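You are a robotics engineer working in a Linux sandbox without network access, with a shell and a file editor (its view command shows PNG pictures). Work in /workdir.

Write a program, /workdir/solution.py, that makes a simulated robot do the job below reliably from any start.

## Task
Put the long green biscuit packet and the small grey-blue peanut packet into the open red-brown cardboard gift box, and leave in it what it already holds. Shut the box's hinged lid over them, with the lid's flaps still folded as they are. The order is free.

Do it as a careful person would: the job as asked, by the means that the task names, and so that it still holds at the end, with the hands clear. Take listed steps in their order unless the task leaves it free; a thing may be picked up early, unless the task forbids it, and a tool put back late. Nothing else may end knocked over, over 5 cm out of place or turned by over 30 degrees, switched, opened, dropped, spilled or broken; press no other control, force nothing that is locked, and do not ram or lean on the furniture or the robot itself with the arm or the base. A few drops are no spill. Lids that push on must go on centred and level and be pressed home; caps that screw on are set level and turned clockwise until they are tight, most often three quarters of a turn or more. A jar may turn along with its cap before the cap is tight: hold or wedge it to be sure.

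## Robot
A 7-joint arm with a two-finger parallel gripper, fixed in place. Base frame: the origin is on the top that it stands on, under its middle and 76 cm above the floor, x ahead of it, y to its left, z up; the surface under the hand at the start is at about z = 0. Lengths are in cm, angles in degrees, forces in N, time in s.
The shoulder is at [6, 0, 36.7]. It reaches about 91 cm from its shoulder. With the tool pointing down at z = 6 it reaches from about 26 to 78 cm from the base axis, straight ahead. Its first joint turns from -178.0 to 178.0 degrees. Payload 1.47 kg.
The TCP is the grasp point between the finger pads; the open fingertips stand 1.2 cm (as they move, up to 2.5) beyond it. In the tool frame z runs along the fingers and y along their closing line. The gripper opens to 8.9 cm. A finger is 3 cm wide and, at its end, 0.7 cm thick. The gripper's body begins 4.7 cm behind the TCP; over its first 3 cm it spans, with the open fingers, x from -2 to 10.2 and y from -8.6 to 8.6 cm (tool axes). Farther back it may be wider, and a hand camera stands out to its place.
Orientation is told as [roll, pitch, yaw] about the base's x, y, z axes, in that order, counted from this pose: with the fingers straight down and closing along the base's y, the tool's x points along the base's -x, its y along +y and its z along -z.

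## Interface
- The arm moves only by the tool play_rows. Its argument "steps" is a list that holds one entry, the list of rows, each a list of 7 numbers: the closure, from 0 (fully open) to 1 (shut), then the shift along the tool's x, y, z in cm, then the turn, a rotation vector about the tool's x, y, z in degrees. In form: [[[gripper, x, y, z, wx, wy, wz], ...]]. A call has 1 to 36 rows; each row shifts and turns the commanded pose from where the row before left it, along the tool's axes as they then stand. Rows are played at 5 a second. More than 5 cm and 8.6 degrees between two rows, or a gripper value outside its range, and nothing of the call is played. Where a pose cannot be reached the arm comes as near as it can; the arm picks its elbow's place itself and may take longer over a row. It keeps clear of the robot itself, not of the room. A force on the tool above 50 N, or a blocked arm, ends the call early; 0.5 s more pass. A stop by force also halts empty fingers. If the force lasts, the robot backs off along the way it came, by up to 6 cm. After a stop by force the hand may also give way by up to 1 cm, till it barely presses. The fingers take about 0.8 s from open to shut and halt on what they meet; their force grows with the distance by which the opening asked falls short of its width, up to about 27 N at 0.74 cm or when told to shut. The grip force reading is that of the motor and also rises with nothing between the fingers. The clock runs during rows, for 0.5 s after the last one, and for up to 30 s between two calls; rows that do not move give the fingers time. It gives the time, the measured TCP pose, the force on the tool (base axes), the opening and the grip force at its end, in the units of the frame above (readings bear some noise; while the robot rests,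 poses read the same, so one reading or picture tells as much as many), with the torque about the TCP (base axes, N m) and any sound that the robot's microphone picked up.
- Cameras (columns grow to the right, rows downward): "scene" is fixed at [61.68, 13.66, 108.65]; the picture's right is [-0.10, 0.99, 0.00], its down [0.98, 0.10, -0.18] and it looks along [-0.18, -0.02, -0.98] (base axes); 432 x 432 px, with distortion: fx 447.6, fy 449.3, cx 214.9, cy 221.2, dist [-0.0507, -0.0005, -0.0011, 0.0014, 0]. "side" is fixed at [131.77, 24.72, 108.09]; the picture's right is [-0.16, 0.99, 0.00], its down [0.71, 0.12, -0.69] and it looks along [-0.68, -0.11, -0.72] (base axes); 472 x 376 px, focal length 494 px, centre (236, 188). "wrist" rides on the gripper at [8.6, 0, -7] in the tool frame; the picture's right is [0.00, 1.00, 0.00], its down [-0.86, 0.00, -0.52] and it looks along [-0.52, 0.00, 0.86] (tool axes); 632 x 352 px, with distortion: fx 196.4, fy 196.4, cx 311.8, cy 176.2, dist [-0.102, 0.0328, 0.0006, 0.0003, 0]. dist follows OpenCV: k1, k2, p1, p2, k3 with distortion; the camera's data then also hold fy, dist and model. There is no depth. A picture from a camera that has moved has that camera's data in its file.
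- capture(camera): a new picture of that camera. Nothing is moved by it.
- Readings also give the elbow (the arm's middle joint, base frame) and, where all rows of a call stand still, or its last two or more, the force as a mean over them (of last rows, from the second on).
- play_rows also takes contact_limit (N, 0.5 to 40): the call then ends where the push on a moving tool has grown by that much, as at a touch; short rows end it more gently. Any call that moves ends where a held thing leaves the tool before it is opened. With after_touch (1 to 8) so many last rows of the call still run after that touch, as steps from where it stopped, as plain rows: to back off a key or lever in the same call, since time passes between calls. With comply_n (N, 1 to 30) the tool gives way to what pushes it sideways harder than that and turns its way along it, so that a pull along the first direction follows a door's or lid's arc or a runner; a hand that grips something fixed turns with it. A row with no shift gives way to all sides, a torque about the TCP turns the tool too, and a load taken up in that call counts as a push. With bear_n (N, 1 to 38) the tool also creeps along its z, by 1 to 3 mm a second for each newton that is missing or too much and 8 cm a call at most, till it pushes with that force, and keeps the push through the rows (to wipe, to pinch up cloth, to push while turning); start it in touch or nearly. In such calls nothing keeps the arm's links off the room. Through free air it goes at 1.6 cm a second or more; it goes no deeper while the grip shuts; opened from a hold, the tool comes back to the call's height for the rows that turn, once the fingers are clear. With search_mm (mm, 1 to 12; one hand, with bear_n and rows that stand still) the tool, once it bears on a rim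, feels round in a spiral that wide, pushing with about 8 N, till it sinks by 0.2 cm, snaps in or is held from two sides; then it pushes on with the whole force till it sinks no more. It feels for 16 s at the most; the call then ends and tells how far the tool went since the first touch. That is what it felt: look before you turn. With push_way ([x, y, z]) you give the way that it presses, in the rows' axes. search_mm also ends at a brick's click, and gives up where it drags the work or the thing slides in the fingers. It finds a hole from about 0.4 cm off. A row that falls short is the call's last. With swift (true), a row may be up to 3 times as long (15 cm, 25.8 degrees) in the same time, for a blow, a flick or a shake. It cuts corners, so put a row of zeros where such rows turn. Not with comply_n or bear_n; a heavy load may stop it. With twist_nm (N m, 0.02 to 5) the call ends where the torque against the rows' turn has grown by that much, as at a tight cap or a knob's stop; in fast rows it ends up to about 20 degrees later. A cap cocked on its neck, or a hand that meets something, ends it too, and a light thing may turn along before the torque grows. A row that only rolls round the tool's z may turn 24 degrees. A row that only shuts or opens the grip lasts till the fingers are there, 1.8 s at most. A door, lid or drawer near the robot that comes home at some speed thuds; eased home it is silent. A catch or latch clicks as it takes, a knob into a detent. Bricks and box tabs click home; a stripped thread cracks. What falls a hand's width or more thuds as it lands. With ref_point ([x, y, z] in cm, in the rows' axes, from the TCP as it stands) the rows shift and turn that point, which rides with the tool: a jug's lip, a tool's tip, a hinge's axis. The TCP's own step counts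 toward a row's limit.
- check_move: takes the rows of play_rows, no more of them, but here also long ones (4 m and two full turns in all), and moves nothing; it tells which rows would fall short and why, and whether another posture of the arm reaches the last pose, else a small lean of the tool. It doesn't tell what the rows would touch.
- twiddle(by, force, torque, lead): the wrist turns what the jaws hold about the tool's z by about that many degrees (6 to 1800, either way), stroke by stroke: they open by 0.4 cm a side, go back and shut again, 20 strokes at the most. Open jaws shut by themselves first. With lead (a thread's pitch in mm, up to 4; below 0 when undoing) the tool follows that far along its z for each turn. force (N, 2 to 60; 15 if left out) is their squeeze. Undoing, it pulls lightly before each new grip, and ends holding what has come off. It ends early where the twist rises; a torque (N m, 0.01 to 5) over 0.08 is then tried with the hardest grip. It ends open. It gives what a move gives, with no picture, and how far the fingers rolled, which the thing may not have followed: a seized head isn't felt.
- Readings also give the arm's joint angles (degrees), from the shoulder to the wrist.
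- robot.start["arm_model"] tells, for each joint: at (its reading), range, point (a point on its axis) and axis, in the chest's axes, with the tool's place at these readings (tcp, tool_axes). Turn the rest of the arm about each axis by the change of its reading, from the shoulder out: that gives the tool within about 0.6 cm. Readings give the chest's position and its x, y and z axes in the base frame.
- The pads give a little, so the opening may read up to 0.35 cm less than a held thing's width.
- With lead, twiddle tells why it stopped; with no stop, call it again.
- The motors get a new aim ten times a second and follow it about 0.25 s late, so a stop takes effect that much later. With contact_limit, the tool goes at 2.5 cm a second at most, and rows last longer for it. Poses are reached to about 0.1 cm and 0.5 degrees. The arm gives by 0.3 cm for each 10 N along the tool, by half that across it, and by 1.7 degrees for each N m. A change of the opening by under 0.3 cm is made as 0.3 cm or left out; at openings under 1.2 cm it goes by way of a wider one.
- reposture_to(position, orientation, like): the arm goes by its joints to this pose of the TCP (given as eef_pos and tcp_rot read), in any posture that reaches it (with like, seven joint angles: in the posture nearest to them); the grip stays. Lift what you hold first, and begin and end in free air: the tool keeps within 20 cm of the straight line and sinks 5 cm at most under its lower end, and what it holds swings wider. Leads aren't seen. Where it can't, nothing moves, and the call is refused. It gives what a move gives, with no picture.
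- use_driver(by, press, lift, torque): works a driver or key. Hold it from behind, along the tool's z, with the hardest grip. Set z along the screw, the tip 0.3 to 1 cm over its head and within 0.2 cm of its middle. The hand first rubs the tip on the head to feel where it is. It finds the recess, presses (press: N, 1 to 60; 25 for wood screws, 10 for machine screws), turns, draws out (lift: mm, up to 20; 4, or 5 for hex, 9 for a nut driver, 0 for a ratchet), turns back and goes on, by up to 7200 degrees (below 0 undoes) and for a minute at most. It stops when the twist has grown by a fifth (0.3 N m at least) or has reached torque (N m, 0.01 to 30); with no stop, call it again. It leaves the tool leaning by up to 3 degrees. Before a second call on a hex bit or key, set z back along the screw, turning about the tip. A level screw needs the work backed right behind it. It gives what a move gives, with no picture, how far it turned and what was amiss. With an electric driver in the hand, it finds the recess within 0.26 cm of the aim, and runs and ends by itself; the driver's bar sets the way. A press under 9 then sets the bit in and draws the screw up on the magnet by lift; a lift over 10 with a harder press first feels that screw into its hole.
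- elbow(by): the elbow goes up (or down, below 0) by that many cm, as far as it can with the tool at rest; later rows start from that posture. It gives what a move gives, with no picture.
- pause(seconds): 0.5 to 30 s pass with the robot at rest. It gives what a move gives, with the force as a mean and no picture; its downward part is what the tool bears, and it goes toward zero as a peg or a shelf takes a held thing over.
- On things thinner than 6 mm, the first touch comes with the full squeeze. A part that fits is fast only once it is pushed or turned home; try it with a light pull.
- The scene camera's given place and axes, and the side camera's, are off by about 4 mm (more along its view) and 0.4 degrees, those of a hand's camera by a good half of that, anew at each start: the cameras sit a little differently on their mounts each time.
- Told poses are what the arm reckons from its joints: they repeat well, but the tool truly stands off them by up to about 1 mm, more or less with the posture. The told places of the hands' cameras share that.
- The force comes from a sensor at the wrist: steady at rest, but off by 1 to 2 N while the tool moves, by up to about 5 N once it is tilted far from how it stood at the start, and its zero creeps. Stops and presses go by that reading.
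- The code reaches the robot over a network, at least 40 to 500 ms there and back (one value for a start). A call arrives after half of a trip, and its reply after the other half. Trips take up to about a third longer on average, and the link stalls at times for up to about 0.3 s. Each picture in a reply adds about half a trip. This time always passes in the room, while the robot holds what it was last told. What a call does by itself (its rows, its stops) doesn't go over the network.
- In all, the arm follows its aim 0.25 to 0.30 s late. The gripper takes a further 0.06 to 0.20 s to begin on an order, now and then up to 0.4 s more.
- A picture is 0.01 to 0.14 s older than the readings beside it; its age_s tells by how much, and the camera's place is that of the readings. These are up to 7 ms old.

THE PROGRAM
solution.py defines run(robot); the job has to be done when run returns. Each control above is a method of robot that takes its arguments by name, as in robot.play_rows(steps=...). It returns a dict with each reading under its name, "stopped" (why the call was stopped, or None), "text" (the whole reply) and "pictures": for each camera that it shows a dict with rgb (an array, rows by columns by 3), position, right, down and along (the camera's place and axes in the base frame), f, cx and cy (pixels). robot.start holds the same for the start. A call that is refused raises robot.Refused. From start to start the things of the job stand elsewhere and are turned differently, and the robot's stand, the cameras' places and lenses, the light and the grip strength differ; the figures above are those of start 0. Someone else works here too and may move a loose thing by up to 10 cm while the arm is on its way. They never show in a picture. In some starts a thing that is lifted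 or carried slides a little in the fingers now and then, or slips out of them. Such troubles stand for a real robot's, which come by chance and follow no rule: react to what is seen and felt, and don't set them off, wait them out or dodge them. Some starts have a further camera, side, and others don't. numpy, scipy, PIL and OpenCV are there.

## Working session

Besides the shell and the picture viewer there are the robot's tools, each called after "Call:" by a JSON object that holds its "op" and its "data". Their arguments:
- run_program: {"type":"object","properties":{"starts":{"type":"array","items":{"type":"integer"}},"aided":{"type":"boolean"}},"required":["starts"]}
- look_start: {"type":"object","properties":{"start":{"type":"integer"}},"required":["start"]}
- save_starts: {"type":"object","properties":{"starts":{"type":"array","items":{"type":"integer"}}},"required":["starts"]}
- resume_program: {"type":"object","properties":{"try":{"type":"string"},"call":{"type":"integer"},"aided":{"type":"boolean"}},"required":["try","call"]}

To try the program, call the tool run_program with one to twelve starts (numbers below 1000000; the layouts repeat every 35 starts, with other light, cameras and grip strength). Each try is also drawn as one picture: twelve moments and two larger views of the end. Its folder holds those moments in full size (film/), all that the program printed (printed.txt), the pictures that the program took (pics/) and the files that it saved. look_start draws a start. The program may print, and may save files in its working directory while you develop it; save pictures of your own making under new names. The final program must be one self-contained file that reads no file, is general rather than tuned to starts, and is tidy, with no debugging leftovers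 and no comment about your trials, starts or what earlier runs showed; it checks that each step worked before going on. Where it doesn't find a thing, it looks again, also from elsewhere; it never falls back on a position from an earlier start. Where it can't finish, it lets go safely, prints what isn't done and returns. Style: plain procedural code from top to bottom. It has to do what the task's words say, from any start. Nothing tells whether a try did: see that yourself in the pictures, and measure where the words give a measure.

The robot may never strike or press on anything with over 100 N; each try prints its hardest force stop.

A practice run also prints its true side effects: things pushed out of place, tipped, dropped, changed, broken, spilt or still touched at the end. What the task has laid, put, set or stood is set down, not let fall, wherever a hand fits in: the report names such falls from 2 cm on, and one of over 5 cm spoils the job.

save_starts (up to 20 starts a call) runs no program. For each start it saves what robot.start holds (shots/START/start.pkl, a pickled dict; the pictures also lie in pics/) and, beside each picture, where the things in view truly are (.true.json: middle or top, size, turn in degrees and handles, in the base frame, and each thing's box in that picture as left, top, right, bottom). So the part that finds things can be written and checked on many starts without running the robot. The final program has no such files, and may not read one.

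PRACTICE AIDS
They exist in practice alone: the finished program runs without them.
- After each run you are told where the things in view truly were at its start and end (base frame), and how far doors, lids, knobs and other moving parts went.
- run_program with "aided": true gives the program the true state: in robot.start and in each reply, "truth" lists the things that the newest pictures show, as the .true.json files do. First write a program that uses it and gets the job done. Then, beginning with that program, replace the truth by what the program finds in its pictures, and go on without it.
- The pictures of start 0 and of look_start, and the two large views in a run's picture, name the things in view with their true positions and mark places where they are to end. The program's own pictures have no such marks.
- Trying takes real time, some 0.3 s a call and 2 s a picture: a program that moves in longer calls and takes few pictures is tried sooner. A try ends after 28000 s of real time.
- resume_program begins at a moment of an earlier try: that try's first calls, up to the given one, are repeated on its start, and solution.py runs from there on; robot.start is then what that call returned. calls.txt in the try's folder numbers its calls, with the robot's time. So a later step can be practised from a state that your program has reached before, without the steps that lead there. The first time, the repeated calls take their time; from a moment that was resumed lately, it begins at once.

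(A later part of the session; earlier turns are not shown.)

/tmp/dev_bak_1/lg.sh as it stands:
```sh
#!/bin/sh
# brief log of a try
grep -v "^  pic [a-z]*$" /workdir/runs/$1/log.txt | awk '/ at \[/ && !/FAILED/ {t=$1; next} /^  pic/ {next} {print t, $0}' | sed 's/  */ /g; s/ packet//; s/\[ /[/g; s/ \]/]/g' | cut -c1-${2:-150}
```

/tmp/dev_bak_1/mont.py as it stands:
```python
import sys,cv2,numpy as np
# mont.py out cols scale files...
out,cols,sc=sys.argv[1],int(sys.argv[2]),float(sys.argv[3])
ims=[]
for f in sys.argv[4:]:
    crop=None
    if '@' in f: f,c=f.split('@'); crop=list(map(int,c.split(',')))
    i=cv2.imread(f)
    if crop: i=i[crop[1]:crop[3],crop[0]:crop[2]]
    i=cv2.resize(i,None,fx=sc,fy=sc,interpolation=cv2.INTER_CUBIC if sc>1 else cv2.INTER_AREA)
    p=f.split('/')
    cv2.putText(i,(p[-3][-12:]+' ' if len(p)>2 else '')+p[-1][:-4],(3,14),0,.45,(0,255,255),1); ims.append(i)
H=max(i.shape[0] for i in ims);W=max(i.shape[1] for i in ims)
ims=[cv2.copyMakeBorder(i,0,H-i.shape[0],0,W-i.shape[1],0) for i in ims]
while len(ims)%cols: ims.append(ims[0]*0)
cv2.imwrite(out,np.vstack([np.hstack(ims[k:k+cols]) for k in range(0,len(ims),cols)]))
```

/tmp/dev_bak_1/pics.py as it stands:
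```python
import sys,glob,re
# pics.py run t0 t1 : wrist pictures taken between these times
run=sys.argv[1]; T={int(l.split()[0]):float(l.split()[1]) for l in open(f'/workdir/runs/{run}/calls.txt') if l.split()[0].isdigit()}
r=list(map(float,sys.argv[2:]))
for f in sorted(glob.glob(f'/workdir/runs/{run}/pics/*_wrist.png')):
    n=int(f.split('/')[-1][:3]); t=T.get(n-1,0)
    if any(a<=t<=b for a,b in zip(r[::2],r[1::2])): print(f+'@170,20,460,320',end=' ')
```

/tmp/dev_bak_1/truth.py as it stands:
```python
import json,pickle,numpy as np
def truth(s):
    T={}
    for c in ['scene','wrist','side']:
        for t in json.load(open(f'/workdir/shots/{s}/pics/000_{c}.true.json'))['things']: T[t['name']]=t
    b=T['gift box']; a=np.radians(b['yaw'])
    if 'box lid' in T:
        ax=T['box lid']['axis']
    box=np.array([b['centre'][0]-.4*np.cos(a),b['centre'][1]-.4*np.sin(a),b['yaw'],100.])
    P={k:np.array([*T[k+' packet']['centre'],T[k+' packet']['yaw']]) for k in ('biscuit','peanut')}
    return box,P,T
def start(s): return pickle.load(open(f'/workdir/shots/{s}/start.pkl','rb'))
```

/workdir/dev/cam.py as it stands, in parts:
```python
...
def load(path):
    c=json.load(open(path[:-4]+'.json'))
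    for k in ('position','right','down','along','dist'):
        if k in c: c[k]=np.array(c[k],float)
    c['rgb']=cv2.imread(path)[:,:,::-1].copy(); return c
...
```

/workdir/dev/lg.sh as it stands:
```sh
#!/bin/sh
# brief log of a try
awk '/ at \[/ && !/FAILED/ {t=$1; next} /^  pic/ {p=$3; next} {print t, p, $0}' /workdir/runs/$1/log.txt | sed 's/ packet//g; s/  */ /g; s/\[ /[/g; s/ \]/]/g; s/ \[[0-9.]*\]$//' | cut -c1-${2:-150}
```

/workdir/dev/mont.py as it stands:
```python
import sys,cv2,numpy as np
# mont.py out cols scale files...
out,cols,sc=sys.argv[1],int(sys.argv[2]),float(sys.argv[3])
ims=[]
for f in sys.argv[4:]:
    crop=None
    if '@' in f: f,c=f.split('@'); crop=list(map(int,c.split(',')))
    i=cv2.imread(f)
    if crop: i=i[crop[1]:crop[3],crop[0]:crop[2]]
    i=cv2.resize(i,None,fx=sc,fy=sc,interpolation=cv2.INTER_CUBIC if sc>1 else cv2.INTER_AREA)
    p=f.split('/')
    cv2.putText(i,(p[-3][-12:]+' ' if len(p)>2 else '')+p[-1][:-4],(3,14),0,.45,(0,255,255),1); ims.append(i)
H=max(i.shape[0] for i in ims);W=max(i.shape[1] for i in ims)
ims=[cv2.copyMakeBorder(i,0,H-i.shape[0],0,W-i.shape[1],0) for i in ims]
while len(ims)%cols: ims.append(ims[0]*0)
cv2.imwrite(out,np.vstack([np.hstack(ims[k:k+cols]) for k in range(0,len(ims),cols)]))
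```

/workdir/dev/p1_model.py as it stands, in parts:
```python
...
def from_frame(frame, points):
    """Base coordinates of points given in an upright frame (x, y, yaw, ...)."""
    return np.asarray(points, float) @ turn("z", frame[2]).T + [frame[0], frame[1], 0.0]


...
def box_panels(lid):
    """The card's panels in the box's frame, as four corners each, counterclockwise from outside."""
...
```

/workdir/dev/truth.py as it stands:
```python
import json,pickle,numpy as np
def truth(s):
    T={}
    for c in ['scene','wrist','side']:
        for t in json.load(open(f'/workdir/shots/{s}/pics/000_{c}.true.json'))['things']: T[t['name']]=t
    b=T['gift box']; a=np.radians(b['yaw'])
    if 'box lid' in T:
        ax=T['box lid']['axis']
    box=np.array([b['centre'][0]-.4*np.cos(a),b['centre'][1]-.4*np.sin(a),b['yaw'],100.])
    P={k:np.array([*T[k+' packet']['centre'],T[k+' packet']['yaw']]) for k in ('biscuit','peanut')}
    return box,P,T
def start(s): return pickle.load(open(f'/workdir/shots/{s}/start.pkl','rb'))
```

```bash
cd /workdir/dev && ./lg.sh 015_start126 170
```

```text
 #2 find_boxes (100.00) -> (([58.7 35.9 32. 100.] 0.76) ([58.9 36.1 32. 100.] 0.73) ([58.9 36.1 32. 100.] 0.73) ([58.9 36.1 32. 100.] 0.73))
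20.9 #6 mount_error ([58.7 35.9 32. 100.]) -> [0.1 -0.21 0.13 0.34 -0.01 0.13]
20.9 #6 fit_box 4 ([58.7 35.9 32.75 100.] 0.79) before 373/473 after 374
20.9 #6 fit_box_and_lid ([58.7 35.9 32. 100.]) -> ([58.7 35.9 32.75 100.] 0.79)
20.9 #6 inspect_box ([58.7 35.9 32. 100.]) -> ({} {} {} {})
20.9 #9 find_packets (biscuit) -> (([66.4 54. 100. 1.3] 0.76) ([49.6 16.2 260. 1.3] 0.37) ([38.8 16.8 320. 1.3] 0.33) ([25.6 15. 140. 1.3] 0.31))
36.0 #11 fit_packet (biscuit [66.4 54. 100. 1.3] 14.00) -> ([66.8 55.1 94. 1.3] 0.84)
36.0 #11 fit_packet (biscuit [66.4 54. 100. 1.3] 14.00) -> ([66.8 54.95 94. 1.3] 0.84)
36.0 #11 right_colour (biscuit [66.8 55.1 94. 1.3]) -> True
36.0 #11 plan_transfer (biscuit [66.8 55.1 94. 1.3]) -> ([183.01 40. -5.68 0.39 1.69 0.09 2.97 96.72 35.59 2.71] 105.69)
36.0 #11 awkward 103.87
36.0 #11 plan_drag (biscuit [66.8 55.1 94. 1.3]) -> ((([39.64 57.2 28.] <3>) ([55.29 56.07 11.43] <3>) ([60.01 55.73 6.43] <3>) ([62.85 55.53 3.43] <3>)) 14.20 7.77)
69.4 #12 fit_packet (biscuit [66.8 55.1 94. 1.3] 3.00) -> ([67. 54.9 94. 1.3] 0.73)
69.4 #12 lies_at (biscuit [66.8 55.1 94. 1.3]) -> True
84.0 #15 find_packets (biscuit) -> (([66.4 54.6 100. 1.3] 0.72) ([25.6 15.6 120. 1.3] 0.31) ([47.2 15.6 140. 1.3] 0.27) ([67. 0.6 0. 1.3] 0.22))
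89.8 #17 fit_packet (biscuit [66.4 54.6 100. 1.3] 14.00) -> ([66.8 55. 94. 1.3] 0.82)
89.8 #17 fit_packet (biscuit [66.4 54.6 100. 1.3] 14.00) -> ([66.8 55. 94. 1.3] 0.82)
89.8 #17 right_colour (biscuit [66.8 55. 94. 1.3]) -> True
89.8 #17 plan_transfer (biscuit [66.8 55. 94. 1.3]) -> ([184.24 40. -4.88 0.4 2.49 -0.25 3.27 98.6 45. 7.58] 105.39)
89.8 #17 awkward 103.46
89.8 #17 plan_drag (biscuit [66.8 55. 94. 1.3]) -> ((([31.82 58.67 28.] <3>) ([52.92 56.52 11.56] <3>) ([59.33 55.87 6.56] <3>) ([63.18 55.47 3.56] <3>)) 22.96 9.54)
123.1 #18 fit_packet (biscuit [66.8 55. 94. 1.3] 3.00) -> ([66.75 54.95 92. 1.3] 0.75)
123.1 #18 lies_at (biscuit [66.8 55. 94. 1.3]) -> True
138.4 #21 find_packets (biscuit) -> (([67. 54.6 100. 1.3] 0.72) ([25.6 15.6 120. 1.3] 0.31) ([47.2 15.6 140. 1.3] 0.27) ([67. -0. 180. 1.3] 0.22))
144.8 #23 fit_packet (biscuit [67. 54.6 100. 1.3] 14.00) -> ([67. 55. 92. 1.3] 0.83)
144.8 #23 fit_packet (biscuit [67. 54.6 100. 1.3] 14.00) -> ([67.15 55. 92. 1.3] 0.82)
144.8 #23 right_colour (biscuit [67. 55. 92. 1.3]) -> True
144.8 #23 plan_transfer (biscuit [67. 55. 92. 1.3]) -> ([184.37 40. -6.08 0.52 3.26 -0.06 3.48 102.76 36.91 16.43] 108.40)
144.8 #23 awkward 106.16
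144.8 #23 plan_drag (biscuit [67. 55. 92. 1.3]) -> ((([39.4 57.31 28.] <3>) ([55.27 56.13 11.44] <3>) ([60.06 55.77 6.44] <3>) ([62.94 55.55 3.44] <3>)) 14.48 14.10)
178.9 #24 fit_packet (biscuit [67. 55. 92. 1.3] 3.00) -> ([67.1 54.95 92. 1.3] 0.71)
178.9 #24 lies_at (biscuit [67. 55. 92. 1.3]) -> True
192.6 #27 find_packets (biscuit) -> (([67. 54. 100. 1.3] 0.71) ([25.6 15.6 120. 1.3] 0.31) ([47.2 15.6 140. 1.3] 0.26) ([66.4 0.6 0. 1.3] 0.22))
198.9 #29 fit_packet (biscuit [67. 54. 100. 1.3] 14.00) -> ([67. 54.95 92. 1.3] 0.82)
198.9 #29 fit_packet (biscuit [67. 54. 100. 1.3] 14.00) -> ([67.15 54.95 92. 1.3] 0.82)
198.9 #29 right_colour (biscuit [67.15 54.95 92. 1.3]) -> True
198.9 #29 plan_transfer (biscuit [67.15 54.95 92. 1.3]) -> ([185.1 40. -6.07 0.62 0.73 -0.73 3.91 11.93 18.48 -8.65] 114.35)
198.9 #29 awkward 111.21
198.9 #29 plan_drag (biscuit [67.15 54.95 92. 1.3]) -> ((([38.03 58.42 28.] <3>) ([54.98 55.62 11.6] <3>) ([60.15 54.76 6.6] <3>) ([63.25 54.25 3.6] <3>)) 28.44 10.46)
198.9 #32 find_packets (peanut) -> (([25. 15.6 280. 1.3] 0.82) ([41.8 9.6 120. 1.3] 0.53) ([38.2 -34.8 300. 1.3] 0.53) ([67. 54.6 280. 1.3] 0.46))
238.6 #34 fit_packet (peanut [25. 15.6 280. 1.3] 14.00) -> ([25.3 16. 282. 1.3] 0.85)
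238.6 #34 fit_packet (peanut [25. 15.6 280. 1.3] 14.00) -> ([25.3 16. 282. 1.3] 0.86)
238.6 #34 right_colour (peanut [25.3 16. 282. 1.3]) -> True
238.6 #34 plan_transfer (peanut [25.3 16. 282. 1.3]) -> ([1.22 -8.21 0.33 0.25 3.6 -0.92 2.62 -89.03 -8.01 -2.85] 1.20)
247.9 #35 fit_packet (peanut [25.3 16. 282. 1.3] 3.00) -> ([25.25 15.95 282. 1.3] 0.82)
247.9 #35 lies_at (peanut [25.3 16. 282. 1.3]) -> True
258.4 #37 held [0.1 -0.02 -0.05] swing -0.2 q 0.98
260.7 #37 plan_place (peanut <15>) -> ([3.6 -0.52 2.67 -88.4 -9.34 -2.78] 0.79)
260.7 #37 in_reach () -> True
267.9 #38 held [-0.01 0.05 0.06] swing 0.1 q 0.93
267.9 #39 fit_box 1 ([58.78 36.05 32.75 100.] 0.18) before 21/30 after 22
267.9 #39 box_moved () -> False
271.2 #40 held [-0.1 0.01 0.02] swing 0.1 q 0.95
277.7 #40 lay_in_box (peanut) -> True
281.1 #41 fit_packet (peanut [58.7 35.9 32.75 100.] 6.00 -0.70) -> ([62.6 37.65 216. 1.3] 0.85)
281.1 #41_in_box (peanut) -> [62.6 37.65 216. 1.4]
```

```bash
cd /workdir/dev && ./lg.sh 015_start134 170; cat tr.py pics.py
```

```text
 #2 find_boxes (100.00) -> (([38.1 13.7 132. 100.] 0.66) ([37.9 13.5 132. 100.] 0.65) ([37.9 13.5 132. 100.] 0.65) ([57.1 -55.3 182. 100.] 0.00))
17.9 #6 mount_error ([38.1 13.7 132. 100.]) -> [0. 0. 0. 0. 0. 0.]
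17.9 #6 fit_box 4 ([38.1 13.02 132.75 100.] 0.67) before 148/345 after 229
17.9 #6 fit_box_and_lid ([38.1 13.7 132. 100.]) -> ([38.1 13.02 132.75 100.] 0.67)
17.9 #6 inspect_box ([38.1 13.7 132. 100.]) -> ({} {} {} {})
17.9 #9 find_packets (biscuit) -> (([55. 41.4 280. 1.3] 0.80) ([20.2 -50.4 80. 1.3] 0.33) ([25. 3. 140. 1.3] 0.29) ([19.6 6.6 160. 1.3] 0.28))
34.4 #11 fit_packet (biscuit [55. 41.4 280. 1.3] 14.00) -> ([54.9 41.7 274. 1.3] 0.84)
34.4 #11 fit_packet (biscuit [55. 41.4 280. 1.3] 14.00) -> ([54.9 41.55 274. 1.3] 0.83)
34.4 #11 right_colour (biscuit [54.9 41.7 274. 1.3]) -> True
34.4 #11 plan_transfer (biscuit [54.9 41.7 274. 1.3]) -> ([1.64 -6.03 0.55 0.12 3.52 -0.14 2.86 -90.02 -16.96 -0.38] 1.09)
43.7 #12 fit_packet (biscuit [54.9 41.7 274. 1.3] 3.00) -> ([54.7 41.75 274. 1.3] 0.80)
43.7 #12 lies_at (biscuit [54.9 41.7 274. 1.3]) -> True
58.4 #14 held [0.02 0.02 0.04] swing -0.0 q 0.99
60.8 #14 plan_place (biscuit <15>) -> ([3.49 -0.05 2.79 -90.31 -16.54 -0.1] 0.94)
60.8 #14 in_reach () -> True
69.1 #15 held [0.05 0.02 0.] swing -0.1 q 0.90
69.1 #16 fit_box 1 ([37.27 12.95 132.4 100.] 0.20) before -2/35 after 24
69.1 #16 box_moved () -> True
69.1 #19 find_boxes (100.00) -> (([37.3 13.1 132. 100.] 0.71) ([37.3 12.9 132. 100.] 0.70) ([37.3 12.9 132. 100.] 0.70) ([37.5 13.1 132. 100.] 0.69))
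80.7 #21 mount_error ([37.3 13.1 132. 100.]) -> [0. 0. 0. 0. 0. 0.]
80.7 #21 fit_box 2 ([37.68 12.8 134.2 100.] 0.39) before 31/78 after 47
80.7 #21 fit_box_and_lid ([37.3 13.1 132. 100.]) -> ([37.68 12.8 134.2 100.] 0.39)
80.7 #21 inspect_box ([37.3 13.1 132. 100.]) -> None
86.7 #24 find_boxes (100.00) -> (([38.5 13.1 132. 100.] 0.64) ([38.5 12.9 130. 100.] 0.63) ([38.3 13.1 132. 100.] 0.62) ([38.3 13.1 132. 100.] 0.62))
98.5 #26 mount_error ([38.5 13.1 132. 100.]) -> [0. 0. 0. 0. 0. 0.]
98.5 #26 fit_box 2 ([38.27 13.32 132.4 100.] 0.52) before 47/112 after 62
98.5 #26 fit_box_and_lid ([38.5 13.1 132. 100.]) -> ([37.67 12.72 132.4 96.] 0.59)
98.5 #26 inspect_box ([38.5 13.1 132. 100.]) -> ({} {})
98.5 #26 plan_place (biscuit <15>) -> ([3.48 -0.03 2.79 -90.22 -18.55 -0.07] 0.96)
98.5 #26 in_reach () -> True
111.5 #27 held [-0.03 -0.09 0.17] swing 0.2 q 0.92
111.5 #28 fit_box 1 ([37.22 12.95 132.4 96.] 0.19) before 17/32 after 23
111.5 #28 box_moved () -> False
114.8 #29 held [0.03 -0.01 -0.05] swing 0.0 q 0.95
121.1 #29 lay_in_box (biscuit) -> True
124.8 #30 fit_packet (biscuit [37.67 12.72 132.4 96.] 6.00 -0.70) -> ([35.02 15.12 312. 1.3] 0.69)
124.8 #30_in_box (biscuit) -> [35.02 15.12 312. 1.4]
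124.8 #33 find_packets (peanut) -> (([20.8 6.6 200. 1.3] 0.73) ([22. -51. 280. 1.3] 0.56) ([52.6 40.8 280. 1.3] 0.49) ([13.6 -52.8 180. 1.3] 0.45))
136.6 #35 fit_packet (peanut [20.8 6.6 200. 1.3] 14.00) -> ([20.8 6.75 206. 1.3] 0.86)
136.6 #35 fit_packet (peanut [20.8 6.6 200. 1.3] 14.00) -> ([20.65 6.6 206. 1.3] 0.85)
136.6 #35 right_colour (peanut [20.8 6.75 206. 1.3]) -> True
136.6 #35 plan_transfer (peanut [20.8 6.75 206. 1.3]) -> ([189.21 18.43 -3.64 0.38 1.44 0.44 4.8 24.02 13.13 -19.25] 15.52)
136.6 #35 awkward 12.88
136.6 #35 plan_drag (peanut [20.8 6.75 206. 1.3]) -> ((([25.46 31.23 28.] <3>) ([21.27 16.9 11.6] <3>) ([19.99 12.53 6.6] <3>) ([19.22 9.91 3.6] <3>)) 6.18 26.08)
167.4 #36 fit_box 1 ([36.92 12.57 136.9 96.] 0.36) before 37/83 after 43
167.4 #36 box_moved () -> False
170.9 #37 fit_packet (peanut [20.8 6.75 206. 1.3] 3.00) -> ([21. 6.45 206. 1.3] 0.73)
170.9 #37 lies_at (peanut [20.8 6.75 206. 1.3]) -> True
181.9 #39 held [-0.16 -0.06 0.43] swing 0.3 q 0.93
184.3 #39 plan_place (peanut <15>) -> ([1.72 0.48 3.4 27.2 21.14 -14.67] 1.75)
184.3 #39 in_reach () -> True
191.3 #40 held [-0.22 0. 0.11] swing 0.8 q 0.92
191.3 #41 fit_box 1 ([38.65 12.11 127.1 96.] 0.10) before 4/28 after 12
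191.3 #41 box_moved () -> True
191.3 #44 find_boxes (96.00) -> (([38.1 13.5 132. 96.] 0.73) ([38.1 13.7 132. 96.] 0.72) ([38.1 13.7 132. 96.] 0.72) ([37.9 13.5 130. 96.] 0.69))
206.1 #46 mount_error ([38.1 13.5 132. 96.]) -> [0. 0. 0. 0. 0. 0.]
206.1 #46 fit_box 2 ([38.55 13.58 132.75 96.] 0.38) before 26/121 after 46
206.1 #46 fit_box_and_lid ([38.1 13.5 132. 96.]) -> ([37.5 12.53 132.75 88.] 0.60)
206.1 #46 inspect_box ([38.1 13.5 132. 96.]) -> ({} {})
206.1 #46 plan_place (peanut <15>) -> ([1.97 0.47 3.45 50. 32.58 -13.34] 2.28)
206.1 #46 in_reach () -> True
218.9 #47 held [0.11 -0.01 0.07] swing 0.2 q 0.93
218.9 #48 box_moved () -> False
221.9 #49 held [0. -0.01 0.06] swing 0.1 q 0.92
228.2 #49 lay_in_box (peanut) -> True
231.6 #50 fit_packet (peanut [37.5 12.53 132.75 88.] 6.00 -0.70) -> ([36.3 13.08 272. 3.3] 0.78)
231.6 #50_in_box (peanut) -> [36.3 13.08 272. 3.44]
231.6 #50 plan_lid () -> ([-3.71 11.08 -76.18 -5.19 -4.08] 0.12)
237.3 #51 fit_box 1 ([36.53 12.07 132.75 88.] 0.47) before 7/56 after 57
237.3 #51 box_moved () -> True
237.3 #54 find_boxes (88.00) -> (([37.1 12.7 132. 88.] 0.54) ([37.1 12.7 132. 88.] 0.54) ([37.1 12.7 132. 88.] 0.54) ([37.1 12.7 132. 88.] 0.54))
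253.3 #58 mount_error ([37.1 12.7 132. 88.]) -> [0. 0. 0. 0. 0. 0.]
253.3 #58 fit_box 4 ([37.4 12.25 132.35 88.] 0.55) before 192/386 after 212
253.3 #58 fit_box_and_lid ([37.1 12.7 132. 88.]) -> ([38. 12.85 132.35 92.] 0.69)
253.3 #58 inspect_box ([37.1 12.7 132. 88.]) -> ({} {} {} {})
253.3 #58 plan_lid () -> ([-3.84 11.24 90.06 5.12 2.59] 0.12)
269.1 #59 fit_box 1 ([37.78 12.92 131.2 92.] 0.83) before 127/154 after 128
269.1 #59 box_moved () -> False
272.6 #59 282.1 at [43.88, 12.88, 9.04] [2.5, 5.3, 42.4] gap 0.0 F [-0.2, -0.5, 1.3] J [11, 19, 7, 138, -5, 29, 160] FAILED [43.89 12.87 8.7] stopped in row 19: the force
287.1 #60 fit_lid ([38. 12.85 132.35 92.] <66>) -> [38. 12.85 132.35 0.]
import sys,re
# truth trail of a try: changes of the packets' and the box's true places
t='0';last={}
for l in open(f'/workdir/runs/{sys.argv[1]}/log.txt'):
    m=re.match(r'\s+([\d.]+) at \[(.*?)\] \[(.*?)\] gap ([\d.]+)',l)
    if m: t,p,g=m.group(1),[round(float(x)) for x in m.group(2).split(',')],m.group(4)
    if l.startswith('  pic'):
        o=''
        for n,c in re.findall(r'(bisc|pean|gift) \[(.*?)\]',l):
            c=[float(x) for x in c.split(',')]
            if n in last and max(abs(a-b) for a,b in zip(c,last[n]))>.45: o+=f' {n}{c}'
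            last[n]=c
        if o: print(t,l.split()[2],'tcp',p,g,o.replace(', ',' '))
import sys,glob
# pics.py run crop(0/1) n... : files of the captures with these numbers (#n in the log)
F=[f for f in sorted(glob.glob(f'/workdir/runs/{sys.argv[1]}/pics/*.png')) if '/000_' not in f]
for n in sys.argv[3:]: print(F[int(n)]+('@170,20,460,320' if sys.argv[2]=='1' else ''),end=' ')
```

```bash
cd /workdir/dev && cat t10.py; python3 mont.py /tmp/m.png 2 1 $(python3 pics.py 015_start134 0 3 4 5 6 16 20) ; grep -n "" ../runs/015_start108/calls.txt | sed -n 48,62p | cut -c1-260
```

```text
from lib import *
run=sys.argv[1]; box=truth(int(run.split('start')[1])%35)[0]; rows=[]; box[3]=float(os.environ.get("LID",100))
for n in map(int,sys.argv[2:]):
    v=wview(pic(run,n),3.5); rows.append(np.vstack([cv2.resize(draw_box(v,box),None,fx=.4,fy=.4,interpolation=cv2.INTER_AREA),cv2.resize(card_img(v),None,fx=.8,fy=.8)]))
    print(n,[x[0].round() for x in card_agreement(card_sights([v],box,.35),box[None])])
rows+=[rows[0]*0]*(-len(rows)%3)
cv2.imwrite('/tmp/m.png',np.vstack([np.hstack(rows[k:k+3]) for k in range(0,len(rows),3)]))
48:48 136.8 s reposture_to
49:49 138.9 s play_rows
50:50 139.2 s capture
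51:51 141.5 s play_rows
52:52 148.6 s play_rows
53:53 152.6 s play_rows
54:54 152.9 s capture
55:55 153.4 s capture
56:56 153.9 s capture
57:57 156.8 s capture
58:58 159.3 s play_rows
59:59 159.6 s capture
60:60 182.8 s capture
61:61 183.3 s capture
62:62 183.8 s capture
```

View /tmp/m.png

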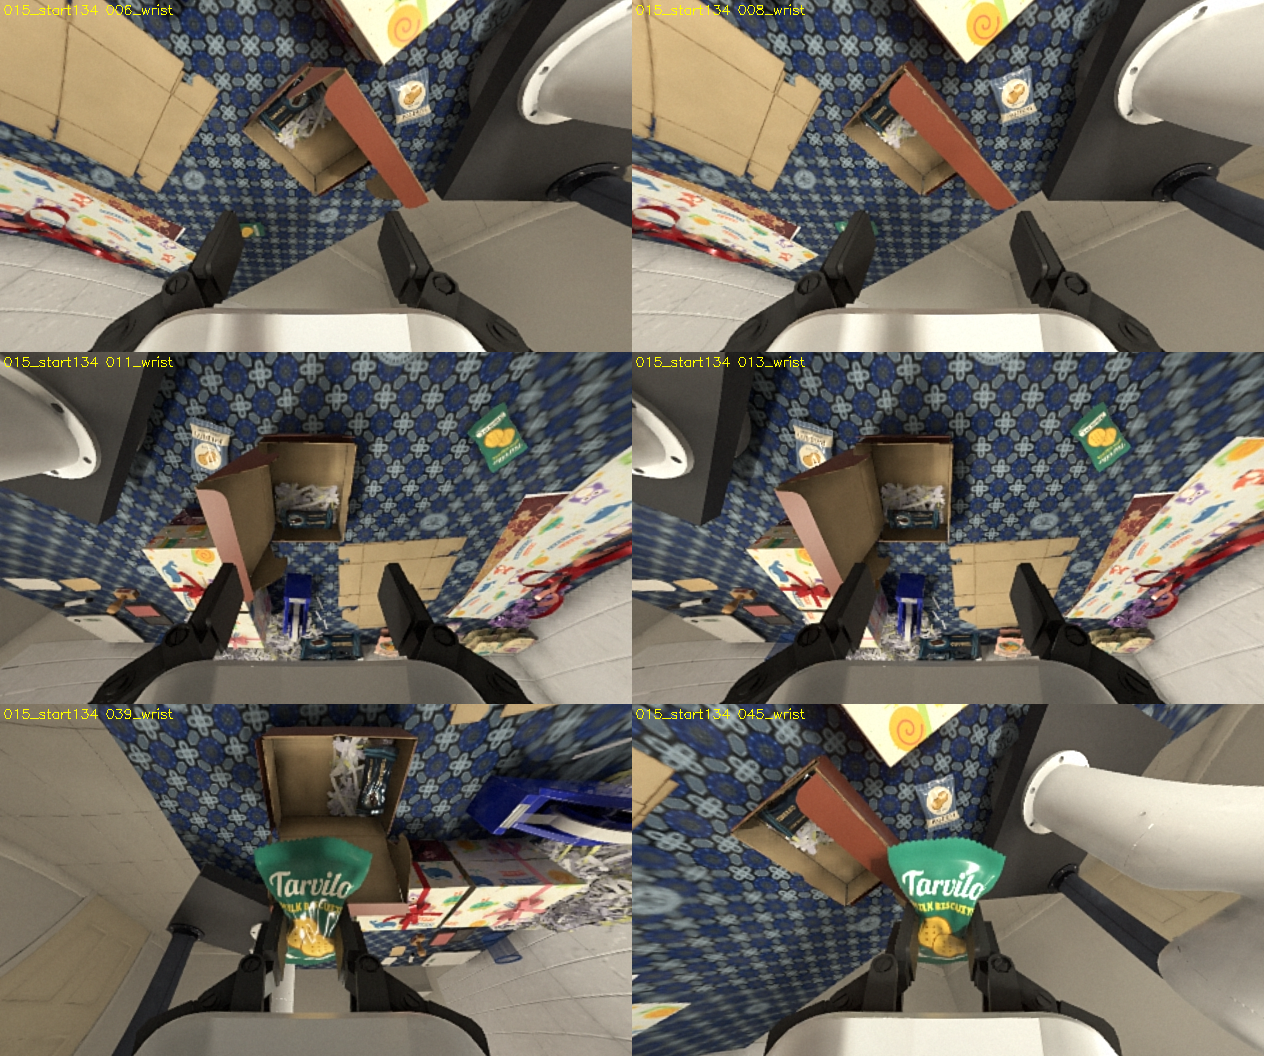

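```bash
cd /workdir/dev && cat lib.py; python3 t10.py 015_start134 3 5 16 20 41 51
```

```text
import sys,os
_d=os.path.dirname(os.path.abspath(__file__))
for _f in sorted(os.listdir(_d)):
    if _f[0]=='p' and _f[1].isdigit(): exec(compile(open(_d+'/'+_f).read(),_f,'exec'))
from truth import *
def start_views(d,cams=('scene','side','wrist')):
    arm=arm_chain(d); c,r=hand_balls(d['finger_gap']); R=turn('xyz',d['tcp_rot'])@TOOL_DOWN
    c=c@R.T+d['eef_pos']; l,lr=link_balls(arm,np.array([d['joint angles']]))
    return [make_view(d['pictures'][k],np.vstack([c,l[0]]),np.r_[r+.15,lr],k=='wrist') for k in cams]
import cam as _cam
_M=np.array([[0,1,0],[-.8561,0,-.5168],[-.5168,0,.8561]])
def wview(path,gap=8.88):
    c=_cam.load(path); A=np.array([c['right'],c['down'],c['along']]); R=A.T@_M; p=c['position']-R@[8.6,0,-7]
    b,r=hand_balls(gap); v=make_view(c,b@R.T+p,r+.15,True); v['rgb']=c['rgb']; v['p']=p; v['R']=R; return v
def draw_box(v,box):
    im=np.clip(np.exp(v['colour'][...,:1]+np.stack([v['colour'][...,2],0*v['colour'][...,2],v['colour'][...,1]],-1))*(.5+.5*v['valid'][...,None]),0,255).astype('u1')
    im=cv2.resize(im,None,fx=2,fy=2,interpolation=cv2.INTER_CUBIC)
    for P in box_panels(box[3]):
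        cv2.polylines(im,[np.int32((pixels_of(v,from_frame(box,P))*2+.5)*16)],True,(0,255,255),1,cv2.LINE_AA,4)
    return im
np.set_printoptions(precision=2,suppress=True,linewidth=200)
def pic(run,n):
    import glob
    return [f for f in sorted(glob.glob(f'/workdir/runs/{run}/pics/*.png')) if '/000_' not in f][n]
def card_img(v): return np.uint8(np.dstack([0.25*v['cloth'],v['card'][...,1],v['card'][...,0]])*200+40*v['valid'][...,None]).clip(0,255)
3 [np.float64(32.0), np.float64(63.0)]
5 [np.float64(52.0), np.float64(98.0)]
16 [np.float64(-13.0), np.float64(124.0)]
20 [np.float64(24.0), np.float64(76.0)]
41 [np.float64(-20.0), np.float64(71.0)]
51 [np.float64(7.0), np.float64(81.0)]
```

View /tmp/m.png

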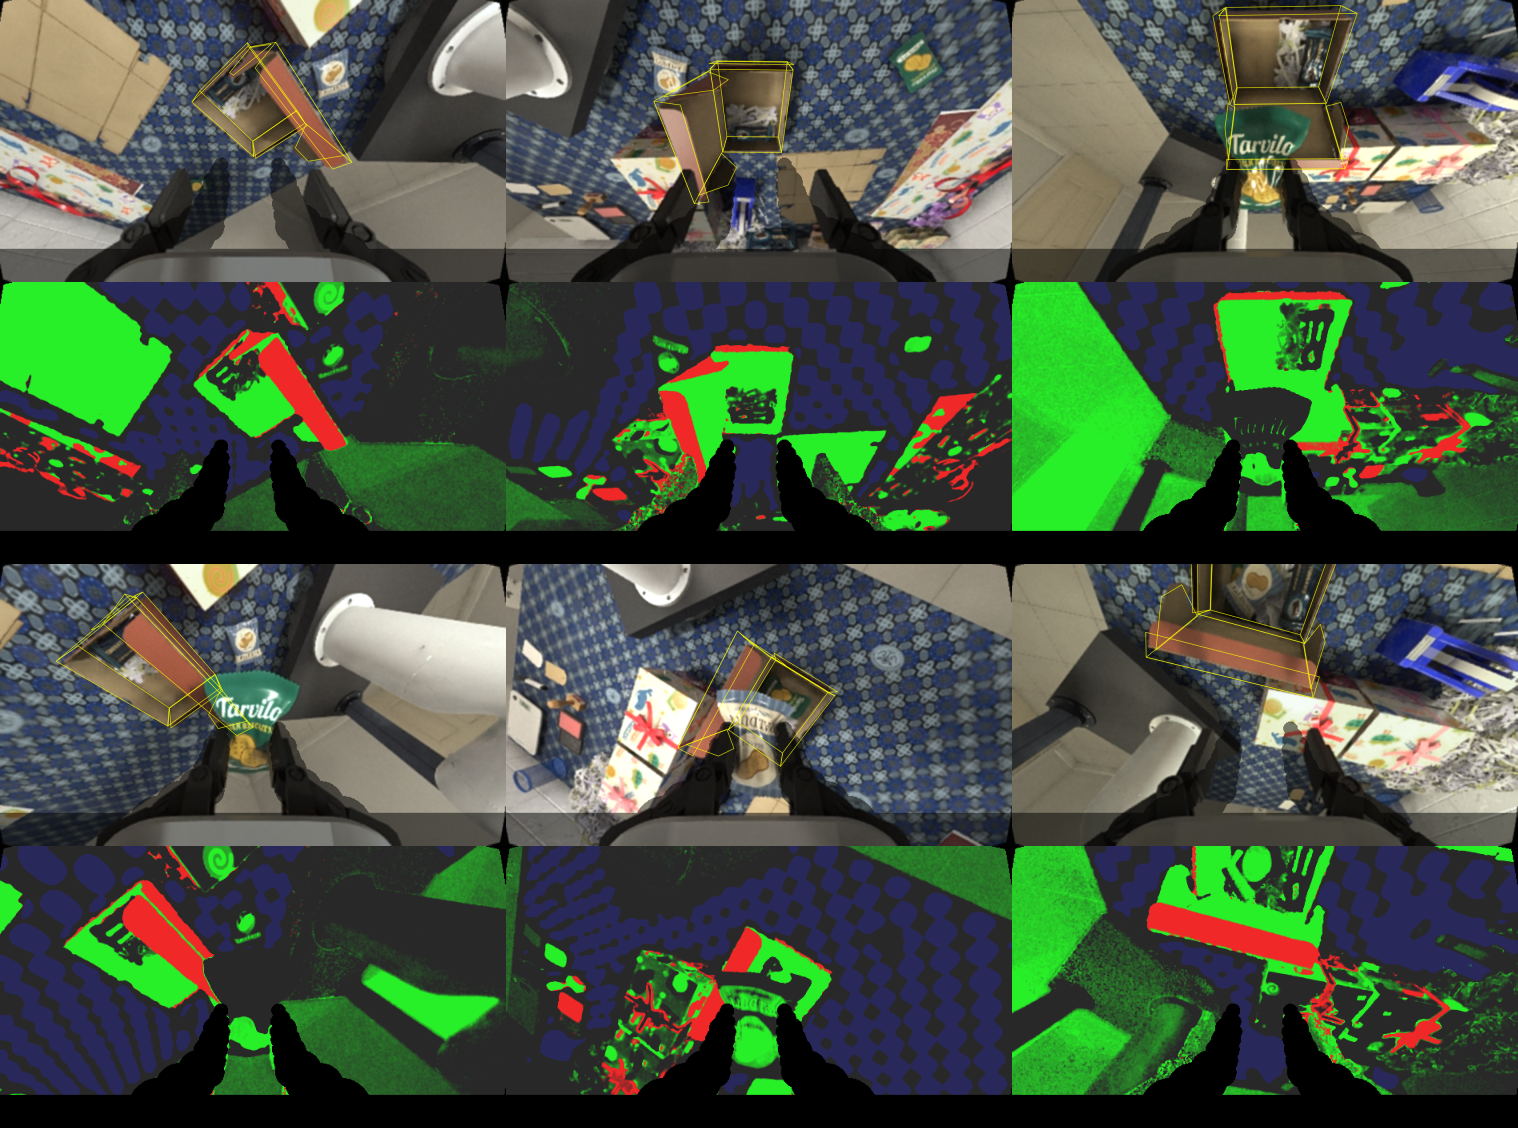

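```bash
cd /workdir/dev && cat t12.py; python3 t12.py 015_start134 130 235 | cut -c1-200; sed -n '/^ *69.4 at/,/^ *84.0 at/p' ../runs/015_start126/log.txt | cut -c1-220; grep -A3 "^ *159.3 at" ../runs/015_start108/log.txt | cut -c1-200
```

```text
from lib import *
import re
run=sys.argv[1]; t0,t1=map(float,sys.argv[2:4]); s=int(run.split('start')[1])%35; box=truth(s)[0]; card=panel_points(box_panels(100),.2)[0]; arm=arm_chain(start(s))
from scipy.spatial import cKDTree
K=cKDTree(card)
for l in open(f'/workdir/runs/{run}/log.txt'):
    m=re.match(r'\s+([\d.]+) at (\[.*?\]) (\[.*?\]) gap ([\d.]+) F (\[.*?\]) J (\[.*?\])',l)
    if m and t0<=float(m[1])<=t1:
        p,r,g,F,J=[eval(m[k]) for k in range(2,7)]; R=turn('xyz',r)@TOOL_DOWN; c,rad=hand_balls(g)
        d,i=K.query(to_frame(box,c@R.T+p)); d-=rad; k=d.argmin(); L,lr=link_balls(arm,np.array([J],float)); dl=K.query(to_frame(box,L[0]))[0]-lr
        print(m[1],p,r,g,F,'clear %.1f'%d[k],'ball',c[k].round(1),'card',card[i[k]].round(1),'links %.1f'%dl.min())
135.1 [14.87, 20.7, 28.01] [17.7, 26.5, 167.7] 6.17 [0.0, 0.0, -0.2] clear 13.1 ball [1.1 3.5 1.7] card [ 8.7  9.1 19.6] links 25.7
136.6 [13.21, 16.25, 28.01] [17.7, 26.5, 167.7] 6.17 [-0.1, 0.3, -0.3] clear 12.2 ball [ 1.1 -3.5  1.7] card [ 8.7  9.1 19.6] links 25.8
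167.4 [23.07, 4.78, 27.98] [-3.9, 18.6, -54.9] 6.17 [-0.1, 0.3, -0.1] clear 7.0 ball [-1.1  3.5  1.7] card [ 3.3  9.1 19.6] links 26.5
170.9 [21.28, 6.45, 8.15] [-3.8, 18.4, -54.9] 8.28 [-0.4, 0.0, -0.1] clear -0.4 ball [ 0.   8.1 -6.4] card [ 3.5  8.1 13.6] links 9.7
172.9 [20.62, 7.08, 4.84] [-3.7, 18.3, -54.9] 8.28 [-0.2, 0.2, 0.1] clear 0.2 ball [ 0.   8.1 -6.4] card [ 4.5  7.6 10.5] links 6.9
175.4 [20.63, 7.09, 2.28] [-3.7, 18.3, -54.9] 8.28 [0.0, 0.3, 0.1] clear 0.6 ball [ 0.   8.1 -6.4] card [4.5 7.1 8. ] links 5.1
179.4 [20.86, 6.83, 3.11] [-3.8, 18.3, -55.0] 3.44 [-0.1, 0.1, 0.7] clear 1.7 ball [  0.    1.3 -16.3] card [ 1.7  9.2 19.5] links 5.7
181.9 [21.64, 6.16, 11.35] [-3.7, 18.3, -54.9] 3.41 [-0.1, -0.1, -0.4] clear 1.0 ball [ 0.   6.3 -4.6] card [ 3.9  8.5 15.6] links 12.8
184.3 [23.09, 4.78, 27.96] [-3.7, 18.3, -54.9] 3.41 [0.0, 0.2, -0.6] clear 7.6 ball [-1.1  2.1  2.1] card [ 3.5  9.1 19.6] links 26.3
191.3 [36.47, 14.22, 27.98] [-14.5, 21.1, -20.7] 3.41 [-0.1, 0.2, -0.5] clear 7.8 ball [-1.1 -2.1  2.1] card [ 0.3  6.8 19.5] links 24.3
201.2 [46.26, 8.53, 28.01] [-20.1, -7.3, 85.2] 3.41 [0.1, 0.3, -0.4] clear 10.0 ball [1.1 2.1 2.1] card [-8.3  6.8 19.5] links 23.9
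206.1 [28.71, 12.09, 27.96] [-20.2, -7.2, -54.7] 3.41 [0.0, -0.1, -0.1] clear 5.4 ball [1.1 2.1 2.1] card [ 6.2  6.8 19.5] links 26.3
218.9 [36.21, 14.3, 27.98] [-13.5, 32.6, 2.4] 3.41 [-0.1, 0.1, -0.3] clear 7.9 ball [-1.1 -2.1  2.1] card [ 0.1  6.8 19.5] links 24.0
221.9 [36.15, 14.32, 10.14] [-13.5, 32.5, 2.4] 3.41 [0.0, -0.2, -0.2] clear 3.3 ball [ 9.1  0.  -7.5] card [ 5.8  6.8 19.5] links 15.0
224.8 [36.18, 14.33, 6.13] [-13.5, 32.5, 2.4] 3.41 [0.0, 0.0, 0.1] clear 2.0 ball [ 9.1  0.  -7.5] card [ 8.7  4.2 15.9] links 12.0
226.4 [36.18, 14.34, 6.13] [-13.5, 32.5, 2.9] 7.19 [-0.1, 0.1, 0.1] clear 1.3 ball [-0.8  6.2 -4.3] card [ 6.1 -6.8  6.2] links 12.0
228.2 [36.16, 14.36, 11.16] [-13.5, 32.5, 2.9] 7.19 [-0.3, -0.1, -0.2] clear 3.5 ball [ 1.1 -4.   1.4] card [-0.3  7.6 10.7] links 15.7
230.4 [36.19, 14.26, 28.1] [-13.5, 32.5, 2.9] 7.19 [-0.3, 0.1, -0.1] clear 8.4 ball [-1.1 -4.   1.4] card [-1.6  6.8 19.5] links 24.1
231.6 [44.52, 15.54, 28.01] [-7.8, 20.5, -8.6] 7.19 [-0.3, 0.1, -0.1] clear 12.1 ball [ 1.1 -4.   1.4] card [-4.1  6.8 19.5] links 23.8
    69.4 at [55.29, 56.01, 11.42] [40.1, 18.8, -115.1] gap 0.0 F [-0.2, 0.0, 0.0] J [69, 63, -21, 70, -38, 36, 33] 
  pic wrist #12
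fit_packet (biscuit packet [66.8 55.1 94.   1.3] 3.00) -> ([67.  54.9 94.   1.3] 0.73) [0.2]
lies_at (biscuit packet [66.8 55.1 94.   1.3]) -> True [0.3]
    71.7 at [60.02, 55.7, 6.39] [40.0, 18.8, -115.2] gap 0.0 F [-0.1, -0.1, -0.2] J [62, 76, -19, 53, -35, 36, 29] 
    80.3 at [51.09, 61.07, 3.42] [40.1, 18.8, -115.1] gap 0.0 F [-0.1, -0.1, 0.0] J [70, 81, -19, 48, -34, 43, 35] 
    84.0 at [51.02, 61.12, 27.99] [40.0, 18.8, -115.1] gap 0.0 F [-0.2, 0.0, 0.2] J [72, 53, -17, 59, -33, 56, 22] 
    159.3 at [11.46, -25.47, 28.06] [-0.2, 1.9, 114.1] gap 0.0 F [0.0, 0.1, -0.1] J [-23, -64, -47, 158, -43, 78, 26] 
  pic wrist #30
fit_packet (peanut packet [ 15.4 -21.6 140.    1.3] 14.00) -> ([ 15.55 -20.8  146.     1.3 ] 0.87) [0.5]
fit_packet (peanut packet [ 15.4 -21.6 140.    1.3] 14.00) -> ([ 15.55 -20.8  146.     1.3 ] 0.88) [0.5]
```

```bash
cd /workdir/dev && cat > t15.py <<'E'
# t15.py RUN... : map of the stereo obstacles of tries
from lib import *
ims=[]
for run in sys.argv[1:]:
    P=np.load(f'/workdir/runs/{run}/things.npy').astype(float); box=truth(int(run.split('start')[1])%35)[0]
    im=np.full((560,480,3),255,'u1'); px=lambda p:np.int32(np.c_[(p[...,0]+40)*3.2,(90-p[...,1])*3.1])
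    for p in P[np.argsort(P[:,2])]: cv2.circle(im,tuple(map(int,px(p[None])[0])),1,tuple(int(c) for c in cv2.applyColorMap(np.uint8([[p[2]*13]]),cv2.COLORMAP_JET)[0,0]),-1)
    for Q in box_panels(100): cv2.polylines(im,[px(from_frame(box,Q))],True,(0,0,0))
    for t in truth(int(run.split('start')[1])%35)[1:3]:
        cv2.circle(im,tuple(map(int,px(np.array(t)[None])[0])),12,(0,150,0),1)
    cv2.circle(im,tuple(map(int,px(np.array([[6,0.]]))[0])),20,(0,0,0),1)
    cv2.putText(im,run,(5,15),0,.5,(0,0,0)); ims.append(im)
ims+=[ims[0]*0]*(-len(ims)%3)
cv2.imwrite('/tmp/m.png',np.vstack([np.hstack(ims[k:k+3]) for k in range(0,len(ims),3)]))
E
cat truth.py; python3 t15.py 015_start126 015_start108 015_start134 015_start112 015_start122 015_start133
```

```text
import json,pickle,numpy as np
def truth(s):
    T={}
    for c in ['scene','wrist','side']:
        for t in json.load(open(f'/workdir/shots/{s}/pics/000_{c}.true.json'))['things']: T[t['name']]=t
    b=T['gift box']; a=np.radians(b['yaw'])
    if 'box lid' in T:
        ax=T['box lid']['axis']
    box=np.array([b['centre'][0]-.4*np.cos(a),b['centre'][1]-.4*np.sin(a),b['yaw'],100.])
    P={k:np.array([*T[k+' packet']['centre'],T[k+' packet']['yaw']]) for k in ('biscuit','peanut')}
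    return box,P,T
def start(s): return pickle.load(open(f'/workdir/shots/{s}/start.pkl','rb'))Traceback (most recent call last):
  File "/workdir/dev/t15.py", line 10, in <module>
    cv2.circle(im,tuple(map(int,px(np.array(t)[None])[0])),12,(0,150,0),1)
                                ~~^^^^^^^^^^^^^^^^^^^
  File "/workdir/dev/t15.py", line 6, in <lambda>
    im=np.full((560,480,3),255,'u1'); px=lambda p:np.int32(np.c_[(p[...,0]+40)*3.2,(90-p[...,1])*3.1])
                                                                  ~~~~~~~~^~~
TypeError: unsupported operand type(s) for +: 'dict' and 'int'
```

```bash
cd /workdir/dev && sed -i "s/%35)\[1:3\]:/%35)[1].values():/" t15.py && python3 t15.py 015_start126 015_start108 015_start134 015_start112 015_start122 015_start133
```

```text
(no output)
```

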